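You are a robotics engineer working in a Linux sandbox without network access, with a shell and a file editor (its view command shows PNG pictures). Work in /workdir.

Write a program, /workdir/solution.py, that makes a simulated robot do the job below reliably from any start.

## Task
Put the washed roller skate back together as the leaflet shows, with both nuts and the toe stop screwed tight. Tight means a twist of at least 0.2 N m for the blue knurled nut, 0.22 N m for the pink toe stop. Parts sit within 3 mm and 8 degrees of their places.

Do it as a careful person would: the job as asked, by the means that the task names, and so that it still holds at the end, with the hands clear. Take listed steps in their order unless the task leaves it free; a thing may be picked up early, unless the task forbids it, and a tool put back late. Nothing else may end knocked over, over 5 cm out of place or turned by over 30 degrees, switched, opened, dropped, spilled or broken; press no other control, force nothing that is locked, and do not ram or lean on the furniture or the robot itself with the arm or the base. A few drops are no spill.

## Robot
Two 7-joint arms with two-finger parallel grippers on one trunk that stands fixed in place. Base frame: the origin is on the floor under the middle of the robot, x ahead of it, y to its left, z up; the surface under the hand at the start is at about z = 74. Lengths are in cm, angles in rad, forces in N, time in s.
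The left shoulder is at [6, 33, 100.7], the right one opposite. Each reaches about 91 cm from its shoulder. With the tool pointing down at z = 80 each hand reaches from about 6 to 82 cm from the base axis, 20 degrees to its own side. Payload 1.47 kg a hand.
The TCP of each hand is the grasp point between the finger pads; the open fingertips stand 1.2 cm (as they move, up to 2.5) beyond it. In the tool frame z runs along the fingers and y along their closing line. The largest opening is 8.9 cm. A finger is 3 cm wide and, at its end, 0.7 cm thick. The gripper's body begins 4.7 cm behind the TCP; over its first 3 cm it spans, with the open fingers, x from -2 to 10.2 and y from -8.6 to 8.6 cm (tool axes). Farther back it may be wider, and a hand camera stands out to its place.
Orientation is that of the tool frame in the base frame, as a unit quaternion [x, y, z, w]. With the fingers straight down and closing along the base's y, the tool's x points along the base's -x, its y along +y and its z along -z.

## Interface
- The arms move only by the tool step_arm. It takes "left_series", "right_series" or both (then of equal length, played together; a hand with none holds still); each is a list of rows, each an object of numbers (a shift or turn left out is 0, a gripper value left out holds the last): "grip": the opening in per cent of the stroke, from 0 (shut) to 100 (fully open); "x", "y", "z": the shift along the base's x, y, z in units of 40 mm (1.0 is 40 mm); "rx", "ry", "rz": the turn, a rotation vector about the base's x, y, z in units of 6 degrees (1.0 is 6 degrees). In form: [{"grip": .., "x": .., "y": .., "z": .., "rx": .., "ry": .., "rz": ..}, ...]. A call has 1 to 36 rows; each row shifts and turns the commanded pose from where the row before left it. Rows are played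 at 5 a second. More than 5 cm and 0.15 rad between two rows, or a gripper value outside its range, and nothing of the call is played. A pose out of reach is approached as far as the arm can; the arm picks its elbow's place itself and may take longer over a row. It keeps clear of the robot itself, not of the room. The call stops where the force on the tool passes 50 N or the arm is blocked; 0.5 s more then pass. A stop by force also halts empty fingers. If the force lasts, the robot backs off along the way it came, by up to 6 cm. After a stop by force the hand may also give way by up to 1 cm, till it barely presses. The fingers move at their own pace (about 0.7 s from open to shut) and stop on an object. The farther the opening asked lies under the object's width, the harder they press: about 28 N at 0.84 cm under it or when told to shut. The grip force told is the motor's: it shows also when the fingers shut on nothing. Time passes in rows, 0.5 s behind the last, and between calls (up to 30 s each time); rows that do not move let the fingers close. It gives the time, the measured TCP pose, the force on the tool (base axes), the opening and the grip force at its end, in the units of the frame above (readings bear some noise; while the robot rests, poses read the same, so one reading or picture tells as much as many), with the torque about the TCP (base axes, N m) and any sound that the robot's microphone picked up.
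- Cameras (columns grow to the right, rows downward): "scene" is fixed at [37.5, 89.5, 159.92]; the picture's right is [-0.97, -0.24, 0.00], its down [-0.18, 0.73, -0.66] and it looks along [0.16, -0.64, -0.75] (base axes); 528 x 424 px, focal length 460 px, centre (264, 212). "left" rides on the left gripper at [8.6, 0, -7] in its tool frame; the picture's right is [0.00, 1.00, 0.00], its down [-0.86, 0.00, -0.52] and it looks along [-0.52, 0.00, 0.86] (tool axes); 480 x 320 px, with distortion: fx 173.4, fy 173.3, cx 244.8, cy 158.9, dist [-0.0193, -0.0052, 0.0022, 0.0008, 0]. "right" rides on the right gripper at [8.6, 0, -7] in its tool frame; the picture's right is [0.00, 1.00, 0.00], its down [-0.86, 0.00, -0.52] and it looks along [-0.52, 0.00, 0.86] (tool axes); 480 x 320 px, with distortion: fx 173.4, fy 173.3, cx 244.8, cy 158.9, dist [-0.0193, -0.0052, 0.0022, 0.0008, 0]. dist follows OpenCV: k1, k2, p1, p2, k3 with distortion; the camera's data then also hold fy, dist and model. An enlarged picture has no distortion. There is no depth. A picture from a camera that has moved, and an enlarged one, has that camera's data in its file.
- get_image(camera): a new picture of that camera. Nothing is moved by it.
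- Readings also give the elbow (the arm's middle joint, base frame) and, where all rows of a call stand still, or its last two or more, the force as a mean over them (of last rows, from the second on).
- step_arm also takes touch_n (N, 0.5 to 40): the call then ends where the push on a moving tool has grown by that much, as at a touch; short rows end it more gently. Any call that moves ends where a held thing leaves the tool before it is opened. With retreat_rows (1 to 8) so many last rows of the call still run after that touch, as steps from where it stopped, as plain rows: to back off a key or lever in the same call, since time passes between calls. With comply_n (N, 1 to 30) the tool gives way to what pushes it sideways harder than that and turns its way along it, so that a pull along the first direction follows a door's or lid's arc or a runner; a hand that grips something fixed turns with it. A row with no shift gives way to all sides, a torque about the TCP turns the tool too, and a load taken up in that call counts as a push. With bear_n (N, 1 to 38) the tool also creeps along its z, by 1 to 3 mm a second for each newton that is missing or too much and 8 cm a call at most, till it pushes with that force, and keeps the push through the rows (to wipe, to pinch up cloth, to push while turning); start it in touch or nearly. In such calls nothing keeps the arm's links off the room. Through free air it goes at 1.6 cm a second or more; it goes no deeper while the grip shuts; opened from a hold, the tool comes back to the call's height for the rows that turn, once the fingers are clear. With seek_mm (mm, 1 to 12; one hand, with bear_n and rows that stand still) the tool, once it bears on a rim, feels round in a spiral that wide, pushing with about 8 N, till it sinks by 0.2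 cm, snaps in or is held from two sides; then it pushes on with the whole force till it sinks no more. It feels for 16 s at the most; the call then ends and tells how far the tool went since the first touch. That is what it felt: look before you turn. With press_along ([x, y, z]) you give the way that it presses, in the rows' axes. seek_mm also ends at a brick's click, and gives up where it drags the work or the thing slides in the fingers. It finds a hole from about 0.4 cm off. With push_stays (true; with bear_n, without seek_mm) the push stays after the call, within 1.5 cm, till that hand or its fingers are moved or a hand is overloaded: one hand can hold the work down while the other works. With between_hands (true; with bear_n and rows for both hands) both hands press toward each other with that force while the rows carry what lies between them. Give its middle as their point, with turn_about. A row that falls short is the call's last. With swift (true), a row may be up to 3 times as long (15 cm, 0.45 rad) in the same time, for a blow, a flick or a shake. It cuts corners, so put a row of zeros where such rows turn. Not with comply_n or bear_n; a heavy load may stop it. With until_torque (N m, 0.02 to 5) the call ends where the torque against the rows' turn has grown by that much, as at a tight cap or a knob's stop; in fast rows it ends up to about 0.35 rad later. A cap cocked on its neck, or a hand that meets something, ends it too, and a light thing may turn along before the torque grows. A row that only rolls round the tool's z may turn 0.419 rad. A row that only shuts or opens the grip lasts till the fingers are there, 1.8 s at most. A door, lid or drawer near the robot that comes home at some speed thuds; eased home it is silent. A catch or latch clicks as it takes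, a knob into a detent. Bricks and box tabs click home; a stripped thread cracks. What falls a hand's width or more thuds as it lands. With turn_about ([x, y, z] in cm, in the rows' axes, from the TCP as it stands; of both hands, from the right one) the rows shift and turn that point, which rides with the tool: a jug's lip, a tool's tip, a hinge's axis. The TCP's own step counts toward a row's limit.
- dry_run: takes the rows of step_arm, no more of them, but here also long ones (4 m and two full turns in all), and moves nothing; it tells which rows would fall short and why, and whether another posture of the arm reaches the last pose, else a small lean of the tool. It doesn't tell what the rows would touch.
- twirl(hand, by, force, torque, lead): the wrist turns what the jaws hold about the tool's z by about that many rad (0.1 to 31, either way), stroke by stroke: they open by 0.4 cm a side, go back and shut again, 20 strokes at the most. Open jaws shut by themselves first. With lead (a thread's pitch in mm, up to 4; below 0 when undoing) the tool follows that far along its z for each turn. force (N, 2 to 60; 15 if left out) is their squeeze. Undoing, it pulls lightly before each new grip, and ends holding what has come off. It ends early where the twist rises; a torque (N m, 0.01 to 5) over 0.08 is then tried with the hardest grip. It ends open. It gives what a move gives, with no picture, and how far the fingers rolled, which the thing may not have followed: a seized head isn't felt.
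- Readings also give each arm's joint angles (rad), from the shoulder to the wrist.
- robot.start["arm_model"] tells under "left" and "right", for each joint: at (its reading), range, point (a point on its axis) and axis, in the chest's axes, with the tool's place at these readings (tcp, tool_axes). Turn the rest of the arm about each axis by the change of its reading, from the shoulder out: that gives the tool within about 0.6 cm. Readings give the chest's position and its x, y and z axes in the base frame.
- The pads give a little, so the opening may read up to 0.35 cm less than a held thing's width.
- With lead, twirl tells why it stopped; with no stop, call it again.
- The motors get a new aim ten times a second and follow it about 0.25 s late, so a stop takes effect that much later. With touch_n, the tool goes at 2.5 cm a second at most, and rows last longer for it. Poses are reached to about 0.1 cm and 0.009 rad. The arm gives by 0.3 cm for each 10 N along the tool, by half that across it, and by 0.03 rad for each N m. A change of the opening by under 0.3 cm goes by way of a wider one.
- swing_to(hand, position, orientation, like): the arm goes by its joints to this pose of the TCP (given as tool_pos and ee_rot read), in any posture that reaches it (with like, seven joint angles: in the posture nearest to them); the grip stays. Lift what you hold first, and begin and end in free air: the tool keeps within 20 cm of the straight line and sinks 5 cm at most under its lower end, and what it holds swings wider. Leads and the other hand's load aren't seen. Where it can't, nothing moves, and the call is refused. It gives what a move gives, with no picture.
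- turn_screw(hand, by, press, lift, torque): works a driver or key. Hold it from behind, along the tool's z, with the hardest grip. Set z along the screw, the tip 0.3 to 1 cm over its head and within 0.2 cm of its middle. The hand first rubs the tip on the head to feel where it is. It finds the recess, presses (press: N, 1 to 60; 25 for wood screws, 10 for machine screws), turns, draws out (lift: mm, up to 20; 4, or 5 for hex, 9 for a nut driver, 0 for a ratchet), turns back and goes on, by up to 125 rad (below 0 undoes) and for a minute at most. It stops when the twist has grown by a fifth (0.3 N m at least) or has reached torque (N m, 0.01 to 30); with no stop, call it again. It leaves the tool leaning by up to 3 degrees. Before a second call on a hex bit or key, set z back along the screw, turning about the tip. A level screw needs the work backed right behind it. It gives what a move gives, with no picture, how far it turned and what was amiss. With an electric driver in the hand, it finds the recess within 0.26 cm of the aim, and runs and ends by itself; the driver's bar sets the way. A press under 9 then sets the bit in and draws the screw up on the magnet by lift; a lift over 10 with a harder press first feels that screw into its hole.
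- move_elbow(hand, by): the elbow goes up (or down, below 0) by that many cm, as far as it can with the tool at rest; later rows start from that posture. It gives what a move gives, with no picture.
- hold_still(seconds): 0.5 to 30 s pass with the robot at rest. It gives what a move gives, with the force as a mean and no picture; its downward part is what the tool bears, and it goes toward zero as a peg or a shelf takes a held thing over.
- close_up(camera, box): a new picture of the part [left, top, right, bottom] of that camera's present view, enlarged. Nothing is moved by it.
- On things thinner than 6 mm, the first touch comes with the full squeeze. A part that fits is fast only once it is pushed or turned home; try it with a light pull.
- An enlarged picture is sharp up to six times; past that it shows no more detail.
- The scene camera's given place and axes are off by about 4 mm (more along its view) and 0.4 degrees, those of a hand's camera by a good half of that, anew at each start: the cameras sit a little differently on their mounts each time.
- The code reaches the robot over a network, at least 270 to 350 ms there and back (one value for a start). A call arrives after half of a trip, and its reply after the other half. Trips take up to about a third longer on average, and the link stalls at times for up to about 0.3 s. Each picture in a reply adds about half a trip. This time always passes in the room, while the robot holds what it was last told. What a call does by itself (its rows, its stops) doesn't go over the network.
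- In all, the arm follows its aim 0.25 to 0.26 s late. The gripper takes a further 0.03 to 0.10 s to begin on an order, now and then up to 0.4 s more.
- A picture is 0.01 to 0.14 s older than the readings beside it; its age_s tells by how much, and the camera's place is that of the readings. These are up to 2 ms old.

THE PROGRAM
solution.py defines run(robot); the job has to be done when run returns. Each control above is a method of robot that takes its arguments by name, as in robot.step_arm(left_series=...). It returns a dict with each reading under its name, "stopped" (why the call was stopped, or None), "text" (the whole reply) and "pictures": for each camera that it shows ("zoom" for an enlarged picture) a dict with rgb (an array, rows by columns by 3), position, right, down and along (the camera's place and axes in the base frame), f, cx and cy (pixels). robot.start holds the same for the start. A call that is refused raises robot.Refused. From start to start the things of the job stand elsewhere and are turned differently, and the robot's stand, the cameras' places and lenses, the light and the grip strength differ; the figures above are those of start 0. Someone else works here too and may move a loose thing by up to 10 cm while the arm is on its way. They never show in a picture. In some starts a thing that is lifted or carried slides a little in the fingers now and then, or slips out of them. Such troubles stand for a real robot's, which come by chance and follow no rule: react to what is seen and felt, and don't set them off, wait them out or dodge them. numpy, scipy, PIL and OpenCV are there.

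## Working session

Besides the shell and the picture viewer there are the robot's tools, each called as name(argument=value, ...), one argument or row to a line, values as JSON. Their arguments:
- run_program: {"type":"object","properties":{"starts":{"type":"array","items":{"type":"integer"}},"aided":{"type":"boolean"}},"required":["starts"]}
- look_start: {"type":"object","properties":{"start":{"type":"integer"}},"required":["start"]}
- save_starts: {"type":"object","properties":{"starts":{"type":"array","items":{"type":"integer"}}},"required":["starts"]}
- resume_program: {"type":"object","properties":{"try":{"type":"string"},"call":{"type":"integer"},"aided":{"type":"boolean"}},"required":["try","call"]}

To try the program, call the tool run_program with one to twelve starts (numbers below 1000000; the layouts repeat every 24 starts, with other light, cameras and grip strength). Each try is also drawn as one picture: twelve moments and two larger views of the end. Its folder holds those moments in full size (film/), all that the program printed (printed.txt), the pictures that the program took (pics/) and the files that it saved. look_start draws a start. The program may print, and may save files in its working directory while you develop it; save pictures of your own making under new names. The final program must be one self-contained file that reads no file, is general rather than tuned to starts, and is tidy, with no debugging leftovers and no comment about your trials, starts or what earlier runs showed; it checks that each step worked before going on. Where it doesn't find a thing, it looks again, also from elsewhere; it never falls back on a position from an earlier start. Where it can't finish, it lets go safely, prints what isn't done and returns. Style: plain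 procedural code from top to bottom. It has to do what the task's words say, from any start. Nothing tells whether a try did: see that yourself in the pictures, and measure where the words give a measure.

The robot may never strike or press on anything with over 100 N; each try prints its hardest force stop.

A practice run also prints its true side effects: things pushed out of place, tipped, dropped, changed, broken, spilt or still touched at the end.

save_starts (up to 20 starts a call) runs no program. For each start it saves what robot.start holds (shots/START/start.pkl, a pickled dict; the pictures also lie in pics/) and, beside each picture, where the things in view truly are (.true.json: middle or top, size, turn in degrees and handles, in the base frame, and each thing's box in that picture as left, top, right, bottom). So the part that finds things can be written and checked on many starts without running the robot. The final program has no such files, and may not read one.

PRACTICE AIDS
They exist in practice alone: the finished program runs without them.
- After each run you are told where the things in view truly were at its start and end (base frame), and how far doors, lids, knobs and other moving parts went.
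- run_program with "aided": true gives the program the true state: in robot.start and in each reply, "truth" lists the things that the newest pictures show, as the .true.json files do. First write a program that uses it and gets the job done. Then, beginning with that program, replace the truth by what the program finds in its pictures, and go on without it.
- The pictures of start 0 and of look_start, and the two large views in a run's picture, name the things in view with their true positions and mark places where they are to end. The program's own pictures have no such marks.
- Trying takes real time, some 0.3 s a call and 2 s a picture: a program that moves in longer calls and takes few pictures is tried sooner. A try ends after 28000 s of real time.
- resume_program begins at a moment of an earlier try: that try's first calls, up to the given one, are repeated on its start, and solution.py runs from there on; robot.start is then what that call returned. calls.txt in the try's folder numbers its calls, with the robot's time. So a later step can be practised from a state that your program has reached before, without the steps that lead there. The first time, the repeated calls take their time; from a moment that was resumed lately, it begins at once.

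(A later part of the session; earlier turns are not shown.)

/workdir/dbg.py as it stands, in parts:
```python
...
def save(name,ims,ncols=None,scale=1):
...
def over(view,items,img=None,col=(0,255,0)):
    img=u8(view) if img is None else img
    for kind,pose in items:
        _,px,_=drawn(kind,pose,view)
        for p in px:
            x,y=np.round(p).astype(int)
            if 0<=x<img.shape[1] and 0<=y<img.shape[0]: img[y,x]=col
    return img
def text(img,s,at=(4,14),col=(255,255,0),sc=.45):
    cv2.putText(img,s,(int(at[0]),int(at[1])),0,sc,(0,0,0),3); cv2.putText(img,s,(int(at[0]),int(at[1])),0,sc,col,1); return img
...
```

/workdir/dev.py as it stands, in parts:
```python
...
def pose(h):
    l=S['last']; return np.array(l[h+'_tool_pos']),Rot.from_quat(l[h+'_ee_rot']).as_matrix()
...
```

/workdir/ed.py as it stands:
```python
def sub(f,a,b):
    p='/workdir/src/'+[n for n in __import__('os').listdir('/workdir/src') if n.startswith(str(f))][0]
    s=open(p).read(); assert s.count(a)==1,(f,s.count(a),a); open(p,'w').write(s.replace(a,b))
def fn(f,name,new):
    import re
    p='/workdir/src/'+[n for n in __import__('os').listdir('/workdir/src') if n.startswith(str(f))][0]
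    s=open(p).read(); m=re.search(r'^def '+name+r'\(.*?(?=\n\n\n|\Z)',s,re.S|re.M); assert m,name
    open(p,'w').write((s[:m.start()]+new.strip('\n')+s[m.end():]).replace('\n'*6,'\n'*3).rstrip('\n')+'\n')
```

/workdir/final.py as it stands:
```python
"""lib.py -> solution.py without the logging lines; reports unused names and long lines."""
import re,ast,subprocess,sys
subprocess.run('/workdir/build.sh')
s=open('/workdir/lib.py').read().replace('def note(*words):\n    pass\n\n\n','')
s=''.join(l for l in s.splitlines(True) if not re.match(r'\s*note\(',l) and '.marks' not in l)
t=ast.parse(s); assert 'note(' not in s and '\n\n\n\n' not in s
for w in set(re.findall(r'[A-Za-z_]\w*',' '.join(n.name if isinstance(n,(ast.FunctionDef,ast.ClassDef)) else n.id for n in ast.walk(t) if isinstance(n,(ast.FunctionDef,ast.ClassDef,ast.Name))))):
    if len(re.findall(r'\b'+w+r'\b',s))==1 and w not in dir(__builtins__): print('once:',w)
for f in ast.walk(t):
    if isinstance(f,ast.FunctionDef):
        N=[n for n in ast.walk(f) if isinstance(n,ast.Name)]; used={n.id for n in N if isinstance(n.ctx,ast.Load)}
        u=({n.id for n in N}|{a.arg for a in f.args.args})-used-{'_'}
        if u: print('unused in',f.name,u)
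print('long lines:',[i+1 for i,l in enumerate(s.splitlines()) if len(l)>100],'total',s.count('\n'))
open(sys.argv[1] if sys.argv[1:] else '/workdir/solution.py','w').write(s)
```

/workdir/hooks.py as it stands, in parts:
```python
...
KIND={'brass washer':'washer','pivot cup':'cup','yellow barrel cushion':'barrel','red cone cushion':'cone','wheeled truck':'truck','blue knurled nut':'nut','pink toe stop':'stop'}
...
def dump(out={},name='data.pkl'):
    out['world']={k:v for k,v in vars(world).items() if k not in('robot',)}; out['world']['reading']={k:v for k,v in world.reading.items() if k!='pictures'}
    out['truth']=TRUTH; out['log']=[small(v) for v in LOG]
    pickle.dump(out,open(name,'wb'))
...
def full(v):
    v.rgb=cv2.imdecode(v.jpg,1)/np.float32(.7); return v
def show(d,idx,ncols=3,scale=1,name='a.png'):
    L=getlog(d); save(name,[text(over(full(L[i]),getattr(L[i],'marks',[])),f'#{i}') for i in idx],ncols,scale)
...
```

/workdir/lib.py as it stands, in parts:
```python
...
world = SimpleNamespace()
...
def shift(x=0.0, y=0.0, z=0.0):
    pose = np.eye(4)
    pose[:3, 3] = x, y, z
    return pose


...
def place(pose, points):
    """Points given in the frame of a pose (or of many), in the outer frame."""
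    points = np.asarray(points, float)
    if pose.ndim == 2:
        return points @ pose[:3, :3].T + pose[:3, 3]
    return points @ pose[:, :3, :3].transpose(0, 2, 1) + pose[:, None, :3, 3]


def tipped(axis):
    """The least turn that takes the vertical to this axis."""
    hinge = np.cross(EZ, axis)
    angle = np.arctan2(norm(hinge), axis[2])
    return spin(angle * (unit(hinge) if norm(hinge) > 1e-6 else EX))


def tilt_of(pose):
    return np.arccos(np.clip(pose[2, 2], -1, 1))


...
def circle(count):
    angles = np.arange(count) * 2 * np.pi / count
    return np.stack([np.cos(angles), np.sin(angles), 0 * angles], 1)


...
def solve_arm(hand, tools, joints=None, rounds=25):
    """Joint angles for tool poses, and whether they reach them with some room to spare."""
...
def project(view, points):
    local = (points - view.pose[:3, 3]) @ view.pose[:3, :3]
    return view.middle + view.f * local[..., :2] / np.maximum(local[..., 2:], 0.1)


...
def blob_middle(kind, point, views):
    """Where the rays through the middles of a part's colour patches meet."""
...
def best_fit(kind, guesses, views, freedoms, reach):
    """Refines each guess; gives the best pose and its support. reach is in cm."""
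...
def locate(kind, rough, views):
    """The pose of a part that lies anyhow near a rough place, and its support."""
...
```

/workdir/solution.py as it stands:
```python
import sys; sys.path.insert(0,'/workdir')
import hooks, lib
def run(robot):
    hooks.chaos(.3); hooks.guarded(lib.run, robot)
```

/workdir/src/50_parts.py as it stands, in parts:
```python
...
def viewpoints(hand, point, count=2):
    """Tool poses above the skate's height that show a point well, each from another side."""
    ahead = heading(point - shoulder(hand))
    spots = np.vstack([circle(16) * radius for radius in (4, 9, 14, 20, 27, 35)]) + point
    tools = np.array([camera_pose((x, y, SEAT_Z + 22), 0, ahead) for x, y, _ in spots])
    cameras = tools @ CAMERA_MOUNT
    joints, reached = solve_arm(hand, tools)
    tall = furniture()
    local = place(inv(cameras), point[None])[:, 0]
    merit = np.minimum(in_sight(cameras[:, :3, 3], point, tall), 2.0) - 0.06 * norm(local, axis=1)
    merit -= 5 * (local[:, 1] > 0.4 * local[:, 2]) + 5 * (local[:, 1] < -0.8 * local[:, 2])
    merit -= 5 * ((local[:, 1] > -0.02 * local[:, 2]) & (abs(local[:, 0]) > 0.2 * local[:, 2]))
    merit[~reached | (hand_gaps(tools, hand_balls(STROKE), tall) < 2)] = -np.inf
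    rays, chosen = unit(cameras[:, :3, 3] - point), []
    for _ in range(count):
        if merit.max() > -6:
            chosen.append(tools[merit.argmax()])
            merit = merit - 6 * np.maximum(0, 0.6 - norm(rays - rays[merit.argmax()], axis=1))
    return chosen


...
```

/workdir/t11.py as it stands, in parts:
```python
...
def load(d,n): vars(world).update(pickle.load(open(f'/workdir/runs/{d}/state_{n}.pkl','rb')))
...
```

```bash
cd /workdir && cat > turns2.py <<'E'
from hooks import *
import glob
# true yaw of nuts from the last twirl through the snug strokes
for d in sorted(sum([glob.glob(f'runs/{r}_start*') for r in sys.argv[1:]],[])):
    if not os.path.exists(d+'/data.pkl'): continue
    D=pickle.load(open(d+'/data.pkl','rb')); T=dict(D['truth']); L=[l.split() for l in open(d+'/log.txt')]
    cur=None; out=[]
    def yaw(n,kind,y):
        for m in (n,):
            v=[t['yaw'] for t in T.get(m,[]) if KIND.get(t['name'])==kind and abs(t['centre'][1]-y)<(1 if kind!='truck' else 4) and t['centre'][2]>88]
            if v: return v[0]
    for i,l in enumerate(L):
        if l[2:3]==['PLAN'] and l[3] in THREADED and float(l[-2].strip(']'))>85: cur=(l[3],float(l[-3])); y0=None; seq=[]
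        n=int(l[1][1:]) if l[1][0]=='#' else 0
        if l[2:3]==['twirl'] and y0 is None: y0=yaw(n,*cur)
        if l[2:3] in (['twirl'],['snug']) and y0 is not None:
            y=yaw(n+2,*cur)
            if y is not None and (l[2]=='snug' or l[4]=='rose'): seq.append(f"{(y0-y+180)%360-180:+.0f}"+(f"({l[3]})" if l[2]=='snug' else ''))
        if l[2:3]==['MOUNTED'] and l[3] in THREADED: out.append(cur[0]+' '+' '.join(seq))
    E=json.load(open(d+'/end.json'))
    print(d[5:],' | '.join(out),'trucks',[round(t['yaw']) for t in E if t['name']=='wheeled truck'], 'skate',[round(t['yaw']) for t in E if 'skate' in t['name'] and 'yaw' in t])
E
python3 turns2.py 024; python3 -c "
import json
for t in json.load(open('runs/024_start12/end.json')): print(t['name'],t.get('centre'),t.get('yaw'))"
```

```text
024_start0 stop +23 trucks [47, 117] skate []
024_start1 stop +21 trucks [10, -129] skate []
024_start12 stop +21 | nut +20 +28(0.15) +31(0.19) +31(0.28) +33(0.24) +36(0.29) | nut +23 +27(0.28) +33(0.28) +34(0.31) +34(0.28) trucks [-94, 87] skate []
024_start2 stop +18 trucks [-159, -114] skate []
024_start22  trucks [-30, 112] skate []
024_start5 stop +23 trucks [-91, 91] skate []
024_start6 stop +18 trucks [-59, -91] skate []
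024_start8  trucks [112, 5] skate []
brass washer [58.0, 9.9, 92.5] -27.0
brass washer [58.0, -0.3, 89.1] -94.0
brass washer [58.0, 9.8, 89.1] -94.0
brass washer [58.0, -0.2, 92.5] -14.0
brass washer [58.0, -7.8, 89.1] -93.0
pivot cup [58.1, 13.5, 89.1] 165.0
yellow barrel cushion [58.0, -0.4, 89.9] -95.0
red cone cushion [58.0, -0.3, 91.7] 147.0
wheeled truck [57.9, -2.1, 92.2] -94.0
yellow barrel cushion [58.0, 9.9, 89.9] 55.0
red cone cushion [58.1, 9.9, 91.7] 58.0
wheeled truck [58.2, 11.7, 92.2] 87.0
blue knurled nut [58.0, -0.3, 93.6] 70.0
blue knurled nut [58.0, 9.9, 93.6] 41.0
pink toe stop [58.0, -7.8, 90.7] 76.0
```

```bash
cd /workdir && sed -i 's/    joints, reached = solve_arm(hand, tools)\n    tall/X/' src/50_parts.py && python3 - <<'E'
from ed import *
sub('50',"""    joints, reached = solve_arm(hand, tools)
    tall""","""    reached = solve_arm(hand, tools)[1]
    tall""")
E
python3 final.py
```

```text
long lines: [582, 705, 898, 918, 1049, 1135, 1198, 1207, 1274, 1311, 1312, 1373, 1412, 1419, 1455, 1459, 1480, 1481, 1534, 1616, 1644, 1666, 1889, 1901] total 1999
```

run_program(
  starts=[24,25],
)

```text
start 24: the program ran to its end; ended at 1673 s after 637 calls; force stops 0; side effects: none; picture: runs/025_start24/film.png
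truly, at the start (base frame, cm): brass washer middle [45.4, 4.1, 76.0], turned -96.0 degrees; brass washer middle [44.7, -2.1, 76.0], turned -96.0 degrees; brass washer middle [44.1, -8.3, 76.0], turned -96.0 degrees; brass washer middle [43.5, -14.4, 76.0], turned -96.0 degrees; brass washer middle [52.8, 3.3, 76.0], turned -96.0 degrees; pivot cup middle [85.4, 52.1, 74.9], turned -104.0 degrees; yellow barrel cushion middle [74.2, 12.6, 74.6], turned -125.0 degrees; red cone cushion middle [44.4, -30.5, 74.5], turned 171.0 degrees; wheeled truck middle [50.6, 52.6, 77.6], turned 47.0 degrees; pivot cup middle [65.9, 35.4, 74.9], turned -145.0 degrees; yellow barrel cushion middle [71.2, -1.6, 74.6], turned -52.0 degrees; red cone cushion middle [72.2, 28.3, 74.5], turned 139.0 degrees; wheeled truck middle [51.7, 37.9, 77.0], turned 80.0 degrees; blue knurled nut middle [71.2, -31.1, 74.9], turned -73.0 degrees; blue knurled nut middle [61.2, -20.6, 75.2], turned 141.0 degrees; pink toe stop middle [77.8, -15.2, 75.4], turned -79.0 degrees
truly, at the end (base frame, cm): brass washer middle [58.0, 14.7, 89.1], turned -85.0 degrees; brass washer middle [58.0, 24.8, 89.1], turned -66.0 degrees; brass washer middle [58.1, 14.7, 92.5], turned -150.0 degrees; brass washer middle [58.0, 24.9, 92.5], turned -149.0 degrees; brass washer middle [57.9, 7.1, 89.1], turned -78.0 degrees; yellow barrel cushion middle [58.0, 14.7, 89.9], turned -86.0 degrees; red cone cushion middle [58.0, 14.6, 91.7], turned -103.0 degrees; wheeled truck middle [57.9, 12.8, 92.2], turned -94.0 degrees; yellow barrel cushion middle [58.0, 25.0, 89.9], turned -24.0 degrees; red cone cushion middle [57.9, 24.9, 91.7], turned -1.0 degrees; wheeled truck middle [58.2, 26.7, 92.2], turned 86.0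 degrees; blue knurled nut middle [58.0, 14.7, 93.6], turned -14.0 degrees; blue knurled nut middle [58.0, 24.9, 93.6], turned -82.0 degrees; pink toe stop middle [58.0, 7.2, 90.7], turned -68.0 degrees; truck rest middle [46.9, 48.4, 75.6], turned -91.0 degrees
The skate is put together, with the nuts and the toe stop tight.

start 25: the program ran to its end; ended at 1703 s after 655 calls; force stops 0; side effects: none; picture: runs/025_start25/film.png
truly, at the start (base frame, cm): brass washer middle [43.4, 0.0, 76.0], turned -90.0 degrees; brass washer middle [43.3, -6.2, 76.0], turned -90.0 degrees; brass washer middle [43.3, -12.4, 76.0], turned -90.0 degrees; brass washer middle [43.3, -18.6, 76.0], turned -90.0 degrees; brass washer middle [50.9, 0.0, 76.0], turned -90.0 degrees; pivot cup middle [77.7, -0.5, 74.9], turned 83.0 degrees; yellow barrel cushion middle [71.7, -2.3, 74.6], turned -152.0 degrees; red cone cushion middle [51.6, -7.8, 75.5], turned 100.0 degrees; wheeled truck middle [57.5, 58.0, 76.6], turned 10.0 degrees; pivot cup middle [49.6, 23.6, 74.9], turned 60.0 degrees; yellow barrel cushion middle [57.9, -30.1, 74.6], turned -51.0 degrees; red cone cushion middle [73.6, 13.4, 74.5], turned -64.0 degrees; wheeled truck middle [46.0, 39.7, 77.6], turned -129.0 degrees; blue knurled nut middle [73.3, -14.1, 74.9], turned 8.0 degrees; blue knurled nut middle [51.1, -24.5, 75.2], turned 0.0 degrees; pink toe stop middle [41.6, -38.5, 75.4], turned 180.0 degrees
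truly, at the end (base frame, cm): brass washer middle [57.9, 19.9, 89.1], turned -60.0 degrees; brass washer middle [58.0, 9.8, 89.1], turned -58.0 degrees; brass washer middle [58.0, 9.6, 92.5], turned -144.0 degrees; brass washer middle [58.1, 19.9, 92.5], turned -133.0 degrees; brass washer middle [58.1, 2.1, 89.1], turned -75.0 degrees; yellow barrel cushion middle [58.0, 9.8, 89.9], turned -94.0 degrees; red cone cushion middle [57.9, 19.9, 91.7], turned 50.0 degrees; wheeled truck middle [57.9, 7.9, 92.2], turned -95.0 degrees; pivot cup middle [58.1, 23.5, 89.1], turned -127.0 degrees; yellow barrel cushion middle [57.9, 19.9, 89.9], turned 6.0 degrees; wheeled truck middle [58.2, 21.7, 92.2], turned 88.0 degrees; blue knurled nut middle [58.0, 9.7, 93.6], turned 6.0 degrees; blue knurled nut middle [58.0, 19.9, 93.6], turned -157.0 degrees; pink toe stop middle [58.0, 2.2, 90.7], turned -156.0 degrees; truck rest middle [46.7, 46.4, 75.6], turned -126.0 degrees
Trying again: the cup is not seen where it was
The skate is put together, with the nuts and the toe stop tight.
```

```bash
cd /workdir && cp solution.py safe_v1.py && cat > t14.py <<'E'
from t11 import *
import glob
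def last(d):
    D=pickle.load(open(f'/workdir/runs/{d}/data.pkl','rb')); vars(world).update(D['world']); return D
if __name__=='__main__':
  for s in (0,1,2,5,6,22):
    d=f'024_start{s}'; last(d); print(d,'skate',world.skate[:2,3].round(1),'mounted',len(world.mounted))
    for p in world.parts:
        if p.failures>1: print('  ',p.kind,p.pose[:3,3].round(1),'axis',p.pose[:3,2].round(2),'local',place(inv(world.skate),p.pose[:3,3]).round(1),p.failures)
E
python3 t14.py; cat dbg.py | head -40
```

```text
024_start0 skate [58.  19.8] mounted 5
   cup [63.2 31.6 74.8] axis [ 0.41 -0.9   0.13] local [-11.8   5.2 -14.1] 9
024_start1 skate [58.  14.7] mounted 5
   cup [81.  -3.6 74.7] axis [-0.5   0.86 -0.05] local [ 18.3  23.  -14.2] 7
024_start2 skate [58.1 24.8] mounted 8
   truck [76.3 22.2 76.6] axis [ 0.34  0.77 -0.54] local [  2.6  18.2 -12.3] 4
   truck [51.2 61.6 76.7] axis [-0.52 -0.19 -0.84] local [-36.8  -7.  -12.2] 4
024_start5 skate [57.9 14.8] mounted 12
   washer [ 82.8 -15.4  74.2] axis [0. 0. 1.] local [ 30.2  24.8 -14.7] 5
   washer [49.1  3.7 74.2] axis [0. 0. 1.] local [ 11.   -8.9 -14.7] 6
024_start6 skate [ 63.1 -10.2] mounted 9
   truck [63.5 24.4 77.7] axis [ 0.28 -0.47 -0.84] local [-34.6   0.5 -11.2] 8
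024_start22 skate [63.   9.7] mounted 3
   stop [ 53.7 -14.8  76.9] axis [ 1.    0.04 -0.03] local [ 24.6  -9.3 -12. ] 2
import sys,pickle,time,json; sys.path.insert(0,'/workdir')
from lib import *
import lib
np.set_printoptions(precision=2,suppress=True,linewidth=160)
def u8(v): return np.ascontiguousarray(np.clip(v.rgb if hasattr(v,'rgb') else v,0,255).astype(np.uint8))
def save(name,ims,ncols=None,scale=1):
    if not isinstance(ims,list): ims=[ims]
    ims=[u8(i) for i in ims]; ims=[np.dstack([i]*3) if i.ndim==2 else i for i in ims]
    ncols=ncols or len(ims)
    h=max(i.shape[0] for i in ims); w=max(i.shape[1] for i in ims)
    R=(len(ims)+ncols-1)//ncols
    out=np.zeros((R*h,ncols*w,3),np.uint8)
    for k,i in enumerate(ims): out[k//ncols*h:k//ncols*h+i.shape[0],k%ncols*w:k%ncols*w+i.shape[1]]=i
    if scale!=1: out=cv2.resize(out,None,fx=scale,fy=scale,interpolation=cv2.INTER_AREA if scale<1 else cv2.INTER_CUBIC)
    cv2.imwrite(name if '/' in name else '/workdir/v/'+name,out[...,::-1])
def over(view,items,img=None,col=(0,255,0)):
    img=u8(view) if img is None else img
    for kind,pose in items:
        _,px,_=drawn(kind,pose,view)
        for p in px:
            x,y=np.round(p).astype(int)
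            if 0<=x<img.shape[1] and 0<=y<img.shape[0]: img[y,x]=col
    return img
def text(img,s,at=(4,14),col=(255,255,0),sc=.45):
    cv2.putText(img,s,(int(at[0]),int(at[1])),0,sc,(0,0,0),3); cv2.putText(img,s,(int(at[0]),int(at[1])),0,sc,col,1); return img
def f32(V):
    for v in V: v.rgb=v.rgb.astype(np.float32)
    return V
def loadrun(d):
    D=pickle.load(open(f'/workdir/runs/{d}/data.pkl','rb'))
    def fix(o):
        if isinstance(o,(list,tuple)): [fix(i) for i in o]
        elif isinstance(o,dict): [fix(i) for i in o.values()]
        elif hasattr(o,'rgb'): o.rgb=o.rgb.astype(np.float32)
    fix(D); vars(world).update(D['world']); return D
def top(im): return np.ascontiguousarray(u8(im).swapaxes(0,1)[::-1,::-1])
```

```bash
cd /workdir && cat > t15.py <<'E'
from t14 import *
ims=[]
for s,kind in ((0,'cup'),(1,'cup'),(2,'truck'),(6,'truck'),(5,'washer'),(22,'stop')):
    D=last(f'024_start{s}'); L=D['log']
    I=[i for i,v in enumerate(L) if getattr(v,'marks',None) and v.marks[0][0]==kind and v.marks[0][1][2,3]<80]
    if s==5: I=[i for i in I if L[i].marks[0][1][0,3]<60]
    i=I[-1]; ims.append(text(over(full(L[i]),L[i].marks),f's{s} #{i}'))
save('a.png',ims,3,.9)
E
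python3 t15.py; tail -42 runs/024_start22/log.txt | cut -c1-170
```

```text
728 #170 TROUBLE the stop is not seen where it was
728 #170 RETRY do_step the stop is not seen where it was
728 #170 == call 388 stop
735 #170 unwind right True [-.01 .01 .01 -.02 -.01 .01 .00]
743 #173 inspect [83.26 -9.54 75.35] right 1
743 #173   identify stop 9.00 [83.26 -9.39 75.8] 87 0.48 0.61
743 #173 PLAN stop [83.26 -9.39 75.8] 87 right 30 [-.45 -.00 2.8] 3.72 0.70 3.50 1.87 [63.01 -2.77 90.65] 0
750 #174 hover [-.09 -.05] 0.40
753 #175 hover [.02 -.00] 0.38
757 #176 gripped [-.07 .07 -.00] 3.55 27.80
759 #177 in hand stop [.28 -.06 .08] [-.00 24 .00] 0.58 level [.02 .01] 0.31
765 #177 DROP [63.09 -5.05 102.52]
768 #177 TROUBLE the arm stopped: the held thing left the tool (test)
771 #177 RETRY do_step the arm stopped: the held thing left the tool (test)
771 #177 == call 411 stop
777 #177 unwind right True [-.03 -.00 .03 .00 .01 .00 -.00]
784 #182 inspect [61.97 -2.92 88.9] right 2
784 #182   identify stop 9.00 [62.26 -3.16 88.9] 75 0.34 0.00
784 #182   identify truck 1.00 [46.34 30 76.56] 102 0.15 0.36
784 #182 SEARCH stop 38 -3
793 #182 unwind right True [-.06 -.00 .05 .01 .02 -.02 -.02]
802 #186 unwind right True [-.01 -.00 .01 -.00 .02 -.00 -.01]
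811 #188 unwind right True [-.01 -.00 .01 .01 .01 -.00 -.01]
812 #189 inspect [54.75 -15.54 75.3] right 1
812 #189   identify stop 0.82 [53.76 -14.8 77.58] 92 0.54 0.73
812 #189 PLAN stop [53.76 -14.8 77.58] 92 right -50 [-.69 -.00 2] 3.72 1.30 3.50 4.12 [42 -6 75.35] 0
825 #190 hover [1.49 .15] 0.24
828 #190 TROUBLE the stop is not seen where it was
828 #190 RETRY do_step the stop is not seen where it was
828 #190 == call 444 stop
838 #193 inspect [53.76 -14.8 77.58] right 1
838 #193   identify stop 9.00 [53.74 -14.85 76.89] 92 0.45 0.59
838 #193 PLAN stop [53.74 -14.85 76.89] 92 right -60 [-.78 -.00 1.87] 3.72 1.30 3.50 2.71 [42 -6 75.57] 11
851 #194 hover [.10 -.08] 0.19
855 #195 hover [-.32 -.12] 0.26
859 #196 gripped [.00 -.06 .05] 2.71 27.80
862 #196 TROUBLE the fingers missed the stop
862 #196 RETRY do_step the fingers missed the stop
862 #196 PRINT Stopped because the fingers missed the stop
862 #196 PRINT Not done: toe stop, pivot cups, yellow cushions, trucks, red cushions, upper washers, nuts
869 #196 unwind right True [.02 .00 -.02 .00 -.01 -.00 .01]
870 #196 PEAK MB 317
```

View /workdir/v/a.png

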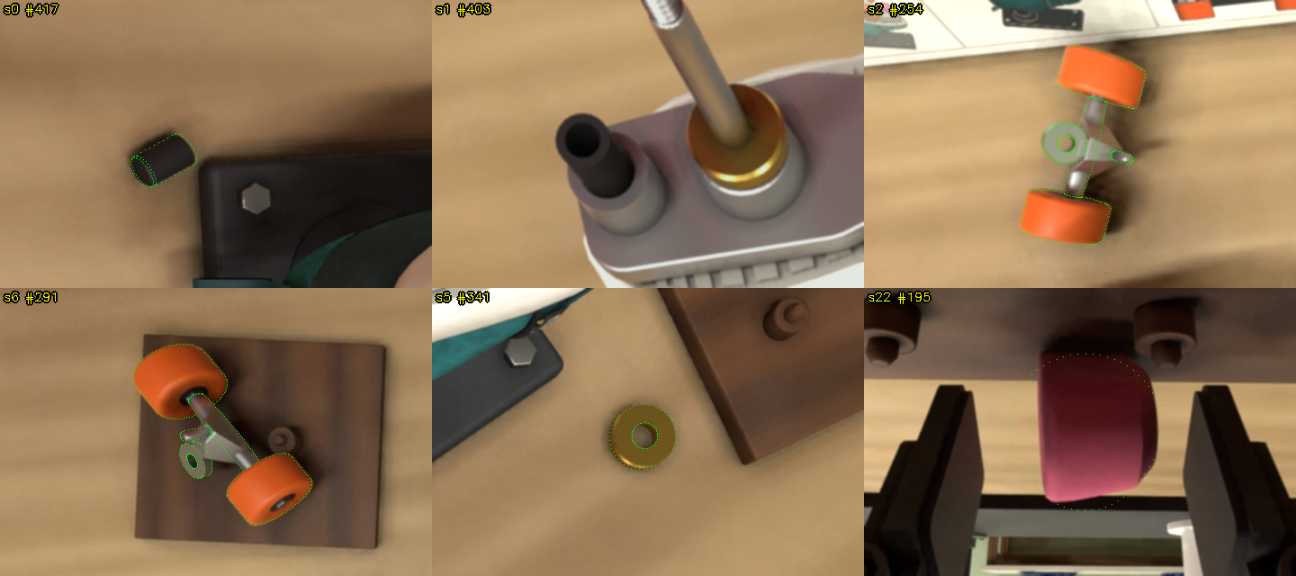

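```bash
cd /workdir && cat src/30_vision.py; cat t10.py t12.py; python3 - <<'E'
from hooks import *
show('024_start22',[172,173,174,188,189,192,193,177],4,.75)
E
```

```text
# ---------------------------------------------------------------- pictures

def picture(hand, box):
    """An enlarged picture from a hand's camera, with the tool's pose that it tells."""
    data = call("close_up", camera=hand, box=[int(round(v)) for v in box])["pictures"]["zoom"]
    told = shift(*data["position"])
    told[:3, :3] = np.stack([data["right"], data["down"], data["along"]], 1)
    tool = told @ inv(CAMERA_MOUNT)
    tool[:3, :3] = spin(rotvec_of(tool))[:3, :3]
    world.bias[hand] = tool[:3, 3] - read_tool(hand)[:3, 3]
    rgb = cv2.GaussianBlur(data["rgb"] * world.tint[hand], (0, 0), 0.8)
    return SimpleNamespace(rgb=rgb, f=data["f"], middle=np.array([data["cx"], data["cy"]]) - 0.5,
                           hand=hand, tool=tool, pose=tool @ world.mount[hand],
                           width=width_of(hand))


def look(hand, point, radius):
    """A close-up that shows this much round a point."""
    lens = world.lens[hand]
    size = np.array(lens["rgb"].shape[1::-1], float)
    local = place(inv(tool_of(hand) @ world.mount[hand]), point)
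    depth = max(local[2], 1.0)
    half = np.clip(radius * lens["f"] * norm(local) / depth ** 2, size[1] / 12, size[1] / 2)
    half = half * size / size[1]
    middle = np.clip([lens["cx"], lens["cy"]] + lens["f"] * local[:2] / depth, half, size - half)
    return picture(hand, np.r_[middle - half, middle + half])


def look_round(hand):
    """The camera's whole view, as four enlarged pictures."""
    return [picture(hand, (left, top, left + 249, top + 166))
            for top in (0, 85) for left in (0, 231)]


def project(view, points):
    local = (points - view.pose[:3, 3]) @ view.pose[:3, :3]
    return view.middle + view.f * local[..., :2] / np.maximum(local[..., 2:], 0.1)


def on_level(view, pixel, z):
    """Where the ray through a pixel meets this height."""
    ray = view.pose[:3, :3] @ np.r_[(pixel - view.middle) / view.f, 1]
    return view.pose[:3, 3] + ray * (z - view.pose[2, 3]) / min(ray[2], -1e-3)


def in_frame(view, pixels, margin=1):
    size = np.array(view.rgb.shape[1::-1])
    return ((pixels >= margin) & (pixels <= size - 1 - margin)).all(-1)


def behind_gripper(view, pixels):
    across, down = np.moveaxis((pixels - view.middle) / view.f, -1, 0)
    finger = (abs(across) > view.width / 29 - 0.02) & (abs(across) < view.width / 18 + 0.3)
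    return (down > 0.5) | ((down > 0.04) & finger)


def sample(image, pixels):
    pixels = pixels.astype(np.float32)
    return cv2.remap(image, pixels[..., 0], pixels[..., 1], cv2.INTER_LINEAR,
                     borderMode=cv2.BORDER_REPLICATE)


# ---------------------------------------------------------------- fitting shapes to edges

def piece_outline(piece, eye):
    """Points and tangents of a round piece's edges as seen from eye, all in its own frame."""
    ring = circle(int(20 + 22 * piece.radius))
    profile = piece.profile
    points = profile[:, None, :1] * ring + profile[:, None, 1:] * EZ
    run = np.diff(profile, axis=0)
    normals = run[:, None, 1:] * ring - run[:, None, :1] * EZ
    facing = np.pad(((eye - points[:-1]) * normals).sum(2) > 0, ((1, 1), (0, 0)))
    seen = np.where(piece.sharp[:, None], facing[:-1] | facing[1:], facing[:-1] != facing[1:])
    seen &= profile[:, :1] > 0
    found = [points[seen]]
    tangents = [np.broadcast_to(ring[:, [1, 0, 2]] * [-1, 1, 0], points.shape)[seen]]
    for (radius, z), (wider, higher) in zip(profile, run):
        if higher < 0.25:
            continue
        cosine = (radius + wider / higher * (eye[2] - z)) / (np.hypot(*eye[:2]) + 1e-9)
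        for side in (-1, 1) if abs(cosine) < 1 else ():
            angle = heading(eye) + side * np.arccos(cosine)
            out = np.array([np.cos(angle), np.sin(angle), 0])
            along = wider * out + higher * EZ
            count = 1 + int(higher * np.hypot(*unit(eye)[:2]) / 0.2)
            found.append(radius * out + z * EZ + np.outer((np.arange(count) + 0.5) / count, along))
            tangents.append(np.tile(unit(along), (count, 1)))
    return np.vstack(found), np.vstack(tangents)


def hidden_by(piece, points, eye):
    """Which points the piece's cylinder hides from eye, all in its own frame."""
    rays = unit(eye - points)
    ends = (np.array([[piece.low + 0.04], [piece.high - 0.04]]) - points[:, 2]) / (rays[:, 2] + 1e-9)
    enter, leave = np.maximum(ends.min(0), 0), ends.max(0)
    nearest = -(points[:, :2] * rays[:, :2]).sum(1) / ((rays[:, :2] ** 2).sum(1) + 1e-9)
    closest = points[:, :2] + np.clip(nearest, enter, leave)[:, None] * rays[:, :2]
    return (leave > enter) & (norm(closest, axis=1) < piece.radius - 0.04)


def outline(kind, pose, view):
    """Points and tangents of the shape's visible edges, in the shape's frame."""
    eye = place(inv(pose), view.pose[:3, 3])
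    found, tangents = [], []
    for piece in SHAPES[kind]:
        points, along = piece_outline(piece, place(piece.back, eye))
        points, along = place(piece.pose, points), along @ piece.pose[:3, :3].T
        seen = np.ones(len(points), bool)
        for other in SHAPES[kind]:
            if other is not piece:
                seen &= ~hidden_by(other, place(other.back, points), place(other.back, eye))
        found.append(points[seen])
        tangents.append(along[seen])
    return np.vstack(found), np.vstack(tangents)


def drawn(kind, pose, view):
    """The outline's points with their pixels and their normals in the picture."""
    points, tangents = outline(kind, pose, view)
    pixels = project(view, place(pose, points))
    along = unit(project(view, place(pose, points + 0.01 * tangents)) - pixels)
    return points, pixels, along[:, ::-1] * [1, -1]


def nearest_edges(view, pixels, normals, reach):
    """How far along each normal the picture has an edge, and how clear it is (0 to 1)."""
    steps = np.arange(-reach - 1.5, reach + 1.51, 0.5)
    strip = pixels[:, None] + steps[:, None] * normals[:, None]
    aside = normals[:, None, ::-1] * [1, -1]
    one, other = sample(view.rgb, strip + aside), sample(view.rgb, strip - aside)
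    colours = (one + other) / 2
    slope = norm(colours[:, 4:] - colours[:, :-4], axis=2) / 2
    askew = norm(one - other, axis=2)[:, 3:-3] / 2
    before, peak, after = slope[:, :-2], slope[:, 1:-1], slope[:, 2:]
    contrast = np.maximum(peak - 1.5 * askew, 0) / (1.2 + 0.022 * colours[:, 3:-3].mean(2))
    merit = (peak > before) * (peak >= after) * np.sqrt(contrast)
    best = (merit * np.exp(-(steps[3:-3] / reach) ** 2)).argmax(1)
    at = np.arange(len(best)), best
    fine = 0.25 * (before[at] - after[at]) / (before[at] - 2 * peak[at] + after[at] - 1e-6)
    clear = np.clip(merit[at] ** 2 - 0.2, 0, 1) * in_frame(view, pixels, 3)
    return steps[3:-3][best] + np.clip(fine, -0.25, 0.25), clear


def support(kind, pose, views):
    """The share of the shape's outline that lies on edges of the pictures."""
    hits = []
    for view in views:
        _, pixels, normals = drawn(kind, pose, view)
        slack = 0.7 + 0.02 * view.f / norm(view.pose[:3, 3] - pose[:3, 3])
        off, clear = nearest_edges(view, pixels, normals, 2 * slack)
        hits.append((clear * np.exp(-0.5 * (off / slack) ** 2))[in_frame(view, pixels, 3)])
    hits = np.concatenate(hits)
    return hits.sum() / max(len(hits), 50 * len(views))


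def adjust(kind, scene, count, reaches):
    """Draws an outline onto the edges; scene(values) gives the pose and views for count values."""
    values = np.zeros(count)
    for reach in reaches:
        pose, views = scene(values)
        matches = []
        for view in views:
            points, pixels, normals = drawn(kind, pose, view)
            off, clear = nearest_edges(view, pixels, normals, reach)
            matches.append((points, normals, (pixels * normals).sum(1) + off, clear))

        def misses(trial):
            pose, views = scene(trial)
            return np.concatenate([(project(view, place(pose, points)) * normals).sum(1) - goal
                                   for view, (points, normals, goal, _) in zip(views, matches)])

        miss = misses(values)
        rates = np.stack([(misses(values + 1e-3 * e) - miss) / 1e-3 for e in np.eye(count)], 1)
        clear = np.concatenate([match[3] for match in matches])
        step = np.zeros(count)
        for spread in (reach, reach / 2, reach / 4, reach / 4):
            weighted = rates.T * clear / (1 + ((miss + rates @ step) / spread) ** 2)
            step = -np.linalg.solve(weighted @ rates + 30 * np.eye(count), weighted @ miss)
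        values += step
    return values


def refine(kind, pose, views, freedoms, reach=5.0):
    """The nearby pose that suits the edges best; freedoms has a row for each way it may move."""
    values = adjust(kind, lambda v: (nudged(pose, v @ freedoms), views), len(freedoms),
                    np.geomspace(max(reach, 2.5), 2.5, 4))
    return nudged(pose, values @ freedoms)


def edge_maps(view, blur):
    """For eight directions, a blurred map of the edges that run across each."""
    gx, gy = (cv2.Sobel(view.rgb, cv2.CV_32F, *order) / 8 for order in ((1, 0), (0, 1)))
    xx, xy, yy = (gx * gx).sum(2), (gx * gy).sum(2), (gy * gy).sum(2)
    slopes = [np.sqrt(abs(c * c * xx + 2 * c * s * xy + s * s * yy))
              for c, s, _ in circle(16)[:8].astype(np.float32)]
    scale = 1 / (2.4 + 0.044 * view.rgb.mean(2))
    maps = [np.clip((slopes[k] - 1.5 * slopes[k - 4]) * scale - 0.1, 0, 1) for k in range(8)]
    maps = np.array([cv2.GaussianBlur(m, (0, 0), blur) for m in maps])
    maps[:, [0, -1]] = maps[:, :, [0, -1]] = 0
    return maps


def slide(kind, poses, view, span):
    """Slides each pose across the view, by up to span, onto the edges; the best come first."""
    scale = view.f / place(inv(view.pose), poses[0][:3, 3])[2]
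    pace = max(1.5, scale * max(0.05, span / 12))
    maps = edge_maps(view, 0.6 * pace)
    reach = np.arange(-np.ceil(span * scale / pace), np.ceil(span * scale / pace) + 1) * pace
    moves = np.stack(np.meshgrid(reach, reach), -1).reshape(-1, 2)
    ranked = []
    for pose in poses:
        _, pixels, normals = drawn(kind, pose, view)
        way = np.round(heading(normals) * 8 / np.pi).astype(int) % 8
        at = np.clip(pixels + moves[:, None] + 0.5, 0, np.array(maps.shape[:0:-1]) - 1).astype(int)
        merit = maps[way, at[..., 1], at[..., 0]].mean(1)
        moved = pose.copy()
        moved[:3, 3] = on_level(view, project(view, pose[:3, 3]) + moves[merit.argmax()], pose[2, 3])
        ranked.append((merit.max(), moved))
    return [pose for _, pose in sorted(ranked, key=lambda entry: -entry[0])]
from hooks import *
rng=np.random.default_rng(0)
def setup(s):
    D=loadrun(f'013_start{s}'); world.parts=[]; world.mounted=[]; [setattr(v,"pose",v.tool@world.mount[v.hand]) for v in sum(D["stations"],[])]; sk=world.skate; find_furniture(D["stations"]); world.skate=sk
    for t,V in D['parts']:
        k=KIND[t['name']]; c=np.array(t['centre'])
        p=SimpleNamespace(kind=k,pose=shift(*(c[:2]+rng.normal(0,.4,2)),75.3),exact=False,weight=1,V=V,t=t)
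        if k=='truck': p.pose=min([f for f in sightings([[v] for v in V]) if f.kind=='truck'],key=lambda f:apart(f.pose,p.pose)).pose
        ok=identify(p,V); world.parts.append(p)
    return D
def mapdraw(D,i):
    im=u8(plan_view(D['stations'][i],75))
    for b in obstacles():
        c=np.int32((corners(b)[:,:2]-MAP[0,0])/MAP_STEP); cv2.polylines(im,[cv2.convexHull(c)],True,(0,255,0),1)
    return top(im)[50:400,200:650]
if __name__=='__main__':
    D=setup(13); p=[p for p in world.parts if p.kind=='cone' and p.pose[0,3]>60][0]; print(p.t,p.pose[:3],world.skate[:3,3])
    ims=[over(v,[('cone',p.pose)]) for v in p.V]+[mapdraw(D,1)]
    D=setup(7); p=[p for p in world.parts if p.kind=='truck' and p.pose[0,3]>70][0]; print(p.t,p.pose[:3],world.skate[:3,3],world.leaflet.pose[:3,3]); ims.append(mapdraw(D,1))
    save('a.png',ims,2)
from t11 import *
import glob
lib.note=lambda *w:0
d=sys.argv[1]; n=[int(l.split()[4]) for l in open(f'runs/{d}/log.txt') if '== call' in l and sys.argv[2] in l][int(sys.argv[3])]
load(d,n); world.parts=[]; kind=sys.argv[2]; print(d,kind,len(world.mounted),world.skate[:2,3])
t0=time.time()
for y in (12,10,8,6.5,-6.5,-8,-10):
    r=''
    for x in (-13,-8,-3,2,7,12):
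        c=place(world.skate,[x,y,0]); lv=levels_under(c)[0]
        p=sighting(kind,shift(c[0],c[1],lv+half_height(kind)),1); w=ways_to_take(p,grip_width(kind),obstacles())
        r+=f'{best_plan(w).merit:5.1f}' if w else '    -'
    print(f'{y:5}',r,flush=True)
print(time.time()-t0)
```

View /workdir/v/a.png

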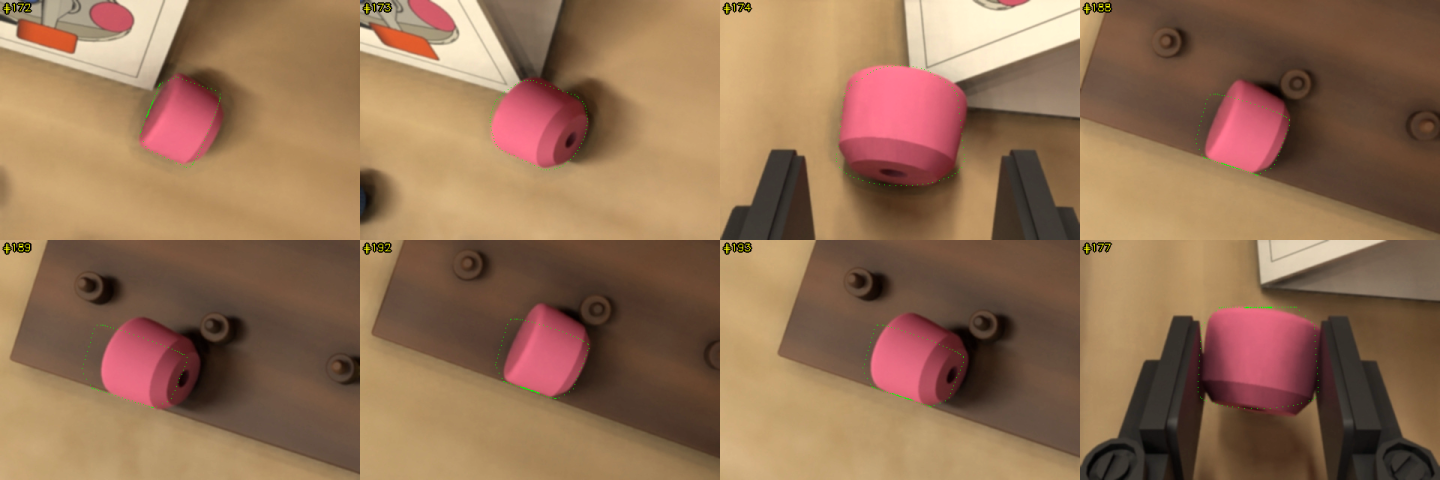

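```bash
cd /workdir && cat > t16.py <<'E'
from hooks import *
D=pickle.load(open('runs/024_start22/data.pkl','rb')); vars(world).update(D['world']); L=D['log']; T=dict(D['truth'])
ims=[]
for idx in ((172,173),(188,189),(192,193)):
    V=[full(L[i]) for i in idx]; t=[t for t in T[idx[0]+1] if 'stop' in t['name']][0]; print(t)
    c=np.array(t['centre'])
    pose,m=best_fit('stop',[shift(*c)@tipped(a) for a in circle(24)],V,ALL_WAYS,.35); print(pose[:3,3],pose[:3,2],m, blob_middle('stop',c,V))
    ims+=[over(v,[('stop',pose)]) for v in V]
save('a.png',[i[60:260,120:360] for i in ims[:4]],4,1.6)
E
python3 t16.py
```

```text
{'name': 'pink toe stop', 'centre': [83.2, -9.7, 75.7], 'size': [3.8, 3.6, 2.7], 'yaw': -27.0, 'tilt': 85, 'foot_top_z': [73.3, 78.2]}
[83.24 -9.69 75.64] [0.19 0.98 0.1 ] 0.8312813254339422 [83.09 -9.58 76.66]
{'name': 'pink toe stop', 'centre': [54.1, -15.1, 76.7], 'size': [3.8, 3.6, 2.7], 'yaw': 1.0, 'tilt': 85, 'foot_top_z': [74.0, 79.4]}
[ 54.19 -15.15  76.68] [0.06 0.99 0.1 ] 0.8667891417940545 [ 54.12 -15.03  77.67]
{'name': 'pink toe stop', 'centre': [54.1, -15.1, 76.7], 'size': [3.8, 3.6, 2.7], 'yaw': 1.0, 'tilt': 85, 'foot_top_z': [74.0, 79.4]}
[ 54.2  -15.13  76.68] [0.05 0.99 0.1 ] 0.8720233260251895 [ 54.13 -14.98  77.59]
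```

View /workdir/v/a.png

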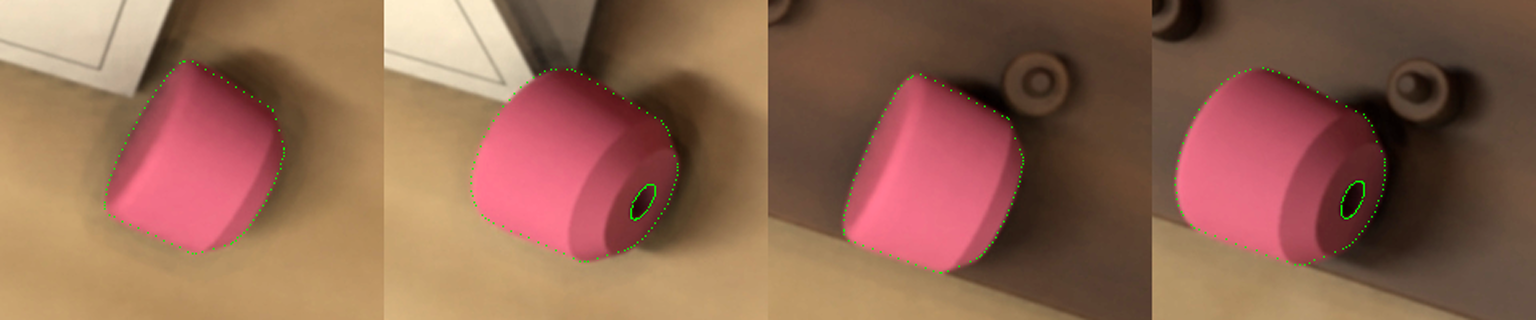

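```bash
cd /workdir && cat > t17.py <<'E'
from hooks import *
import glob
B=[]
for d in sorted(glob.glob('runs/01[789]_start*')+glob.glob('runs/024_start*')+sum([glob.glob(f'runs/{r}_start*') for r in sys.argv[1:]],[])):
    if not os.path.exists(d+'/data.pkl'): continue
    D=pickle.load(open(d+'/data.pkl','rb')); L=D['log']; T=dict(D['truth']); seen=set()
    W={k:D['world'][k] for k in ('boards','skate')}
    for l in open(d+'/log.txt'):
        l=l.split()
        if l[2:3]!=['inspect']: continue
        n,k=int(l[1][1:]),int(l[-1])
        for j in range(k):
            a,b=n-2*k+1+j,n-k+1+j; V=[L[a],L[b]]
            if not hasattr(V[0],'jpg') or norm(V[0].pose[:3,3]-V[1].pose[:3,3])<3 or min(v.f for v in V)<500: continue
            for t in T.get(a+1,[]):
                kind=KIND.get(t['name'])
                if kind in (None,'truck'): continue
                c=np.array(t['centre']); key=(kind,*np.round(c))
                if max(norm(project(v,c)-[240,160]) for v in V)<90 and key not in seen and c[2]<85:
                    seen.add(key); B.append(dict(d=d[5:],idx=(a,b),V=V,t=t,kind=kind,W=W))
pickle.dump(B,open('bench.pkl','wb'))
from collections import Counter
print(Counter((b['kind'],b['t'].get('tilt',0)>10) for b in B))
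E
python3 t17.py
cat > t18.py <<'E'
from hooks import *
from multiprocessing import Pool
cv2.setNumThreads(1)
B=pickle.load(open('bench.pkl','rb'))
mode=sys.argv[1]
B=[b for b in B if b['t'].get('tilt',0)>10] if mode=='t' else [b for b in B if b['t'].get('tilt',0)<=10][::4]
def one(i):
    b=B[i]; vars(world).update(b['W']); V=[full(v) for v in b['V']]; c=np.array(b['t']['centre']); rng=np.random.default_rng(i)
    t0=time.time(); pose,m=locate(b['kind'],shift(*c[:2]+rng.normal(0,.4,2),75.3),V)
    tl=np.degrees(tilt_of(pose)); tt=b['t'].get('tilt',0); e=abs(tl-tt)
    if b['kind'] in REVERSIBLE: e=min(e,abs(180-tl-tt))
    for v in V: v.rgb=None
    return norm(pose[:3,3]-c),e,m,time.time()-t0,f"{i} {b['d']} {b['idx']} {b['kind']} {c} {tt} -> {pose[:3,3]-c} {tl:.0f} m {m:.2f}"
with Pool(2) as P: R=P.map(one,range(len(B)),1)
for r in R:
    if r[0]>.3 or r[1]>12 or r[2]<.55: print(r[4])
print(len(R),'bad',sum(r[0]>.3 or r[1]>12 for r in R),'time',np.mean([r[3] for r in R]))
E
export OMP_NUM_THREADS=1; python3 t18.py t
```

```text
Counter({('washer', False): 176, ('cone', False): 81, ('cup', False): 74, ('barrel', False): 71, ('nut', False): 70, ('stop', False): 36, ('nut', True): 11, ('cone', True): 10, ('barrel', True): 9, ('washer', True): 6, ('stop', True): 6, ('cup', True): 6})
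23 019_start22 (227, 228) washer [ 57.2 -29.5  76.2] 24 -> [ 0.09 -0.1  -0.5 ] 25 m 0.85
29 024_start1 (208, 209) stop [38.  11.7 75.7] 85 -> [ 0.15 -0.09  0.11] 86 m 0.53
34 024_start22 (153, 155) stop [83.2 -9.7 75.7] 85 -> [ 0.06  0.18 -0.35] 0 m 0.43
35 024_start22 (188, 189) stop [ 54.1 -15.1  76.7] 85 -> [-0.34  0.3   0.86] 92 m 0.55
48 bad 3 time 0.6673256059487661
```

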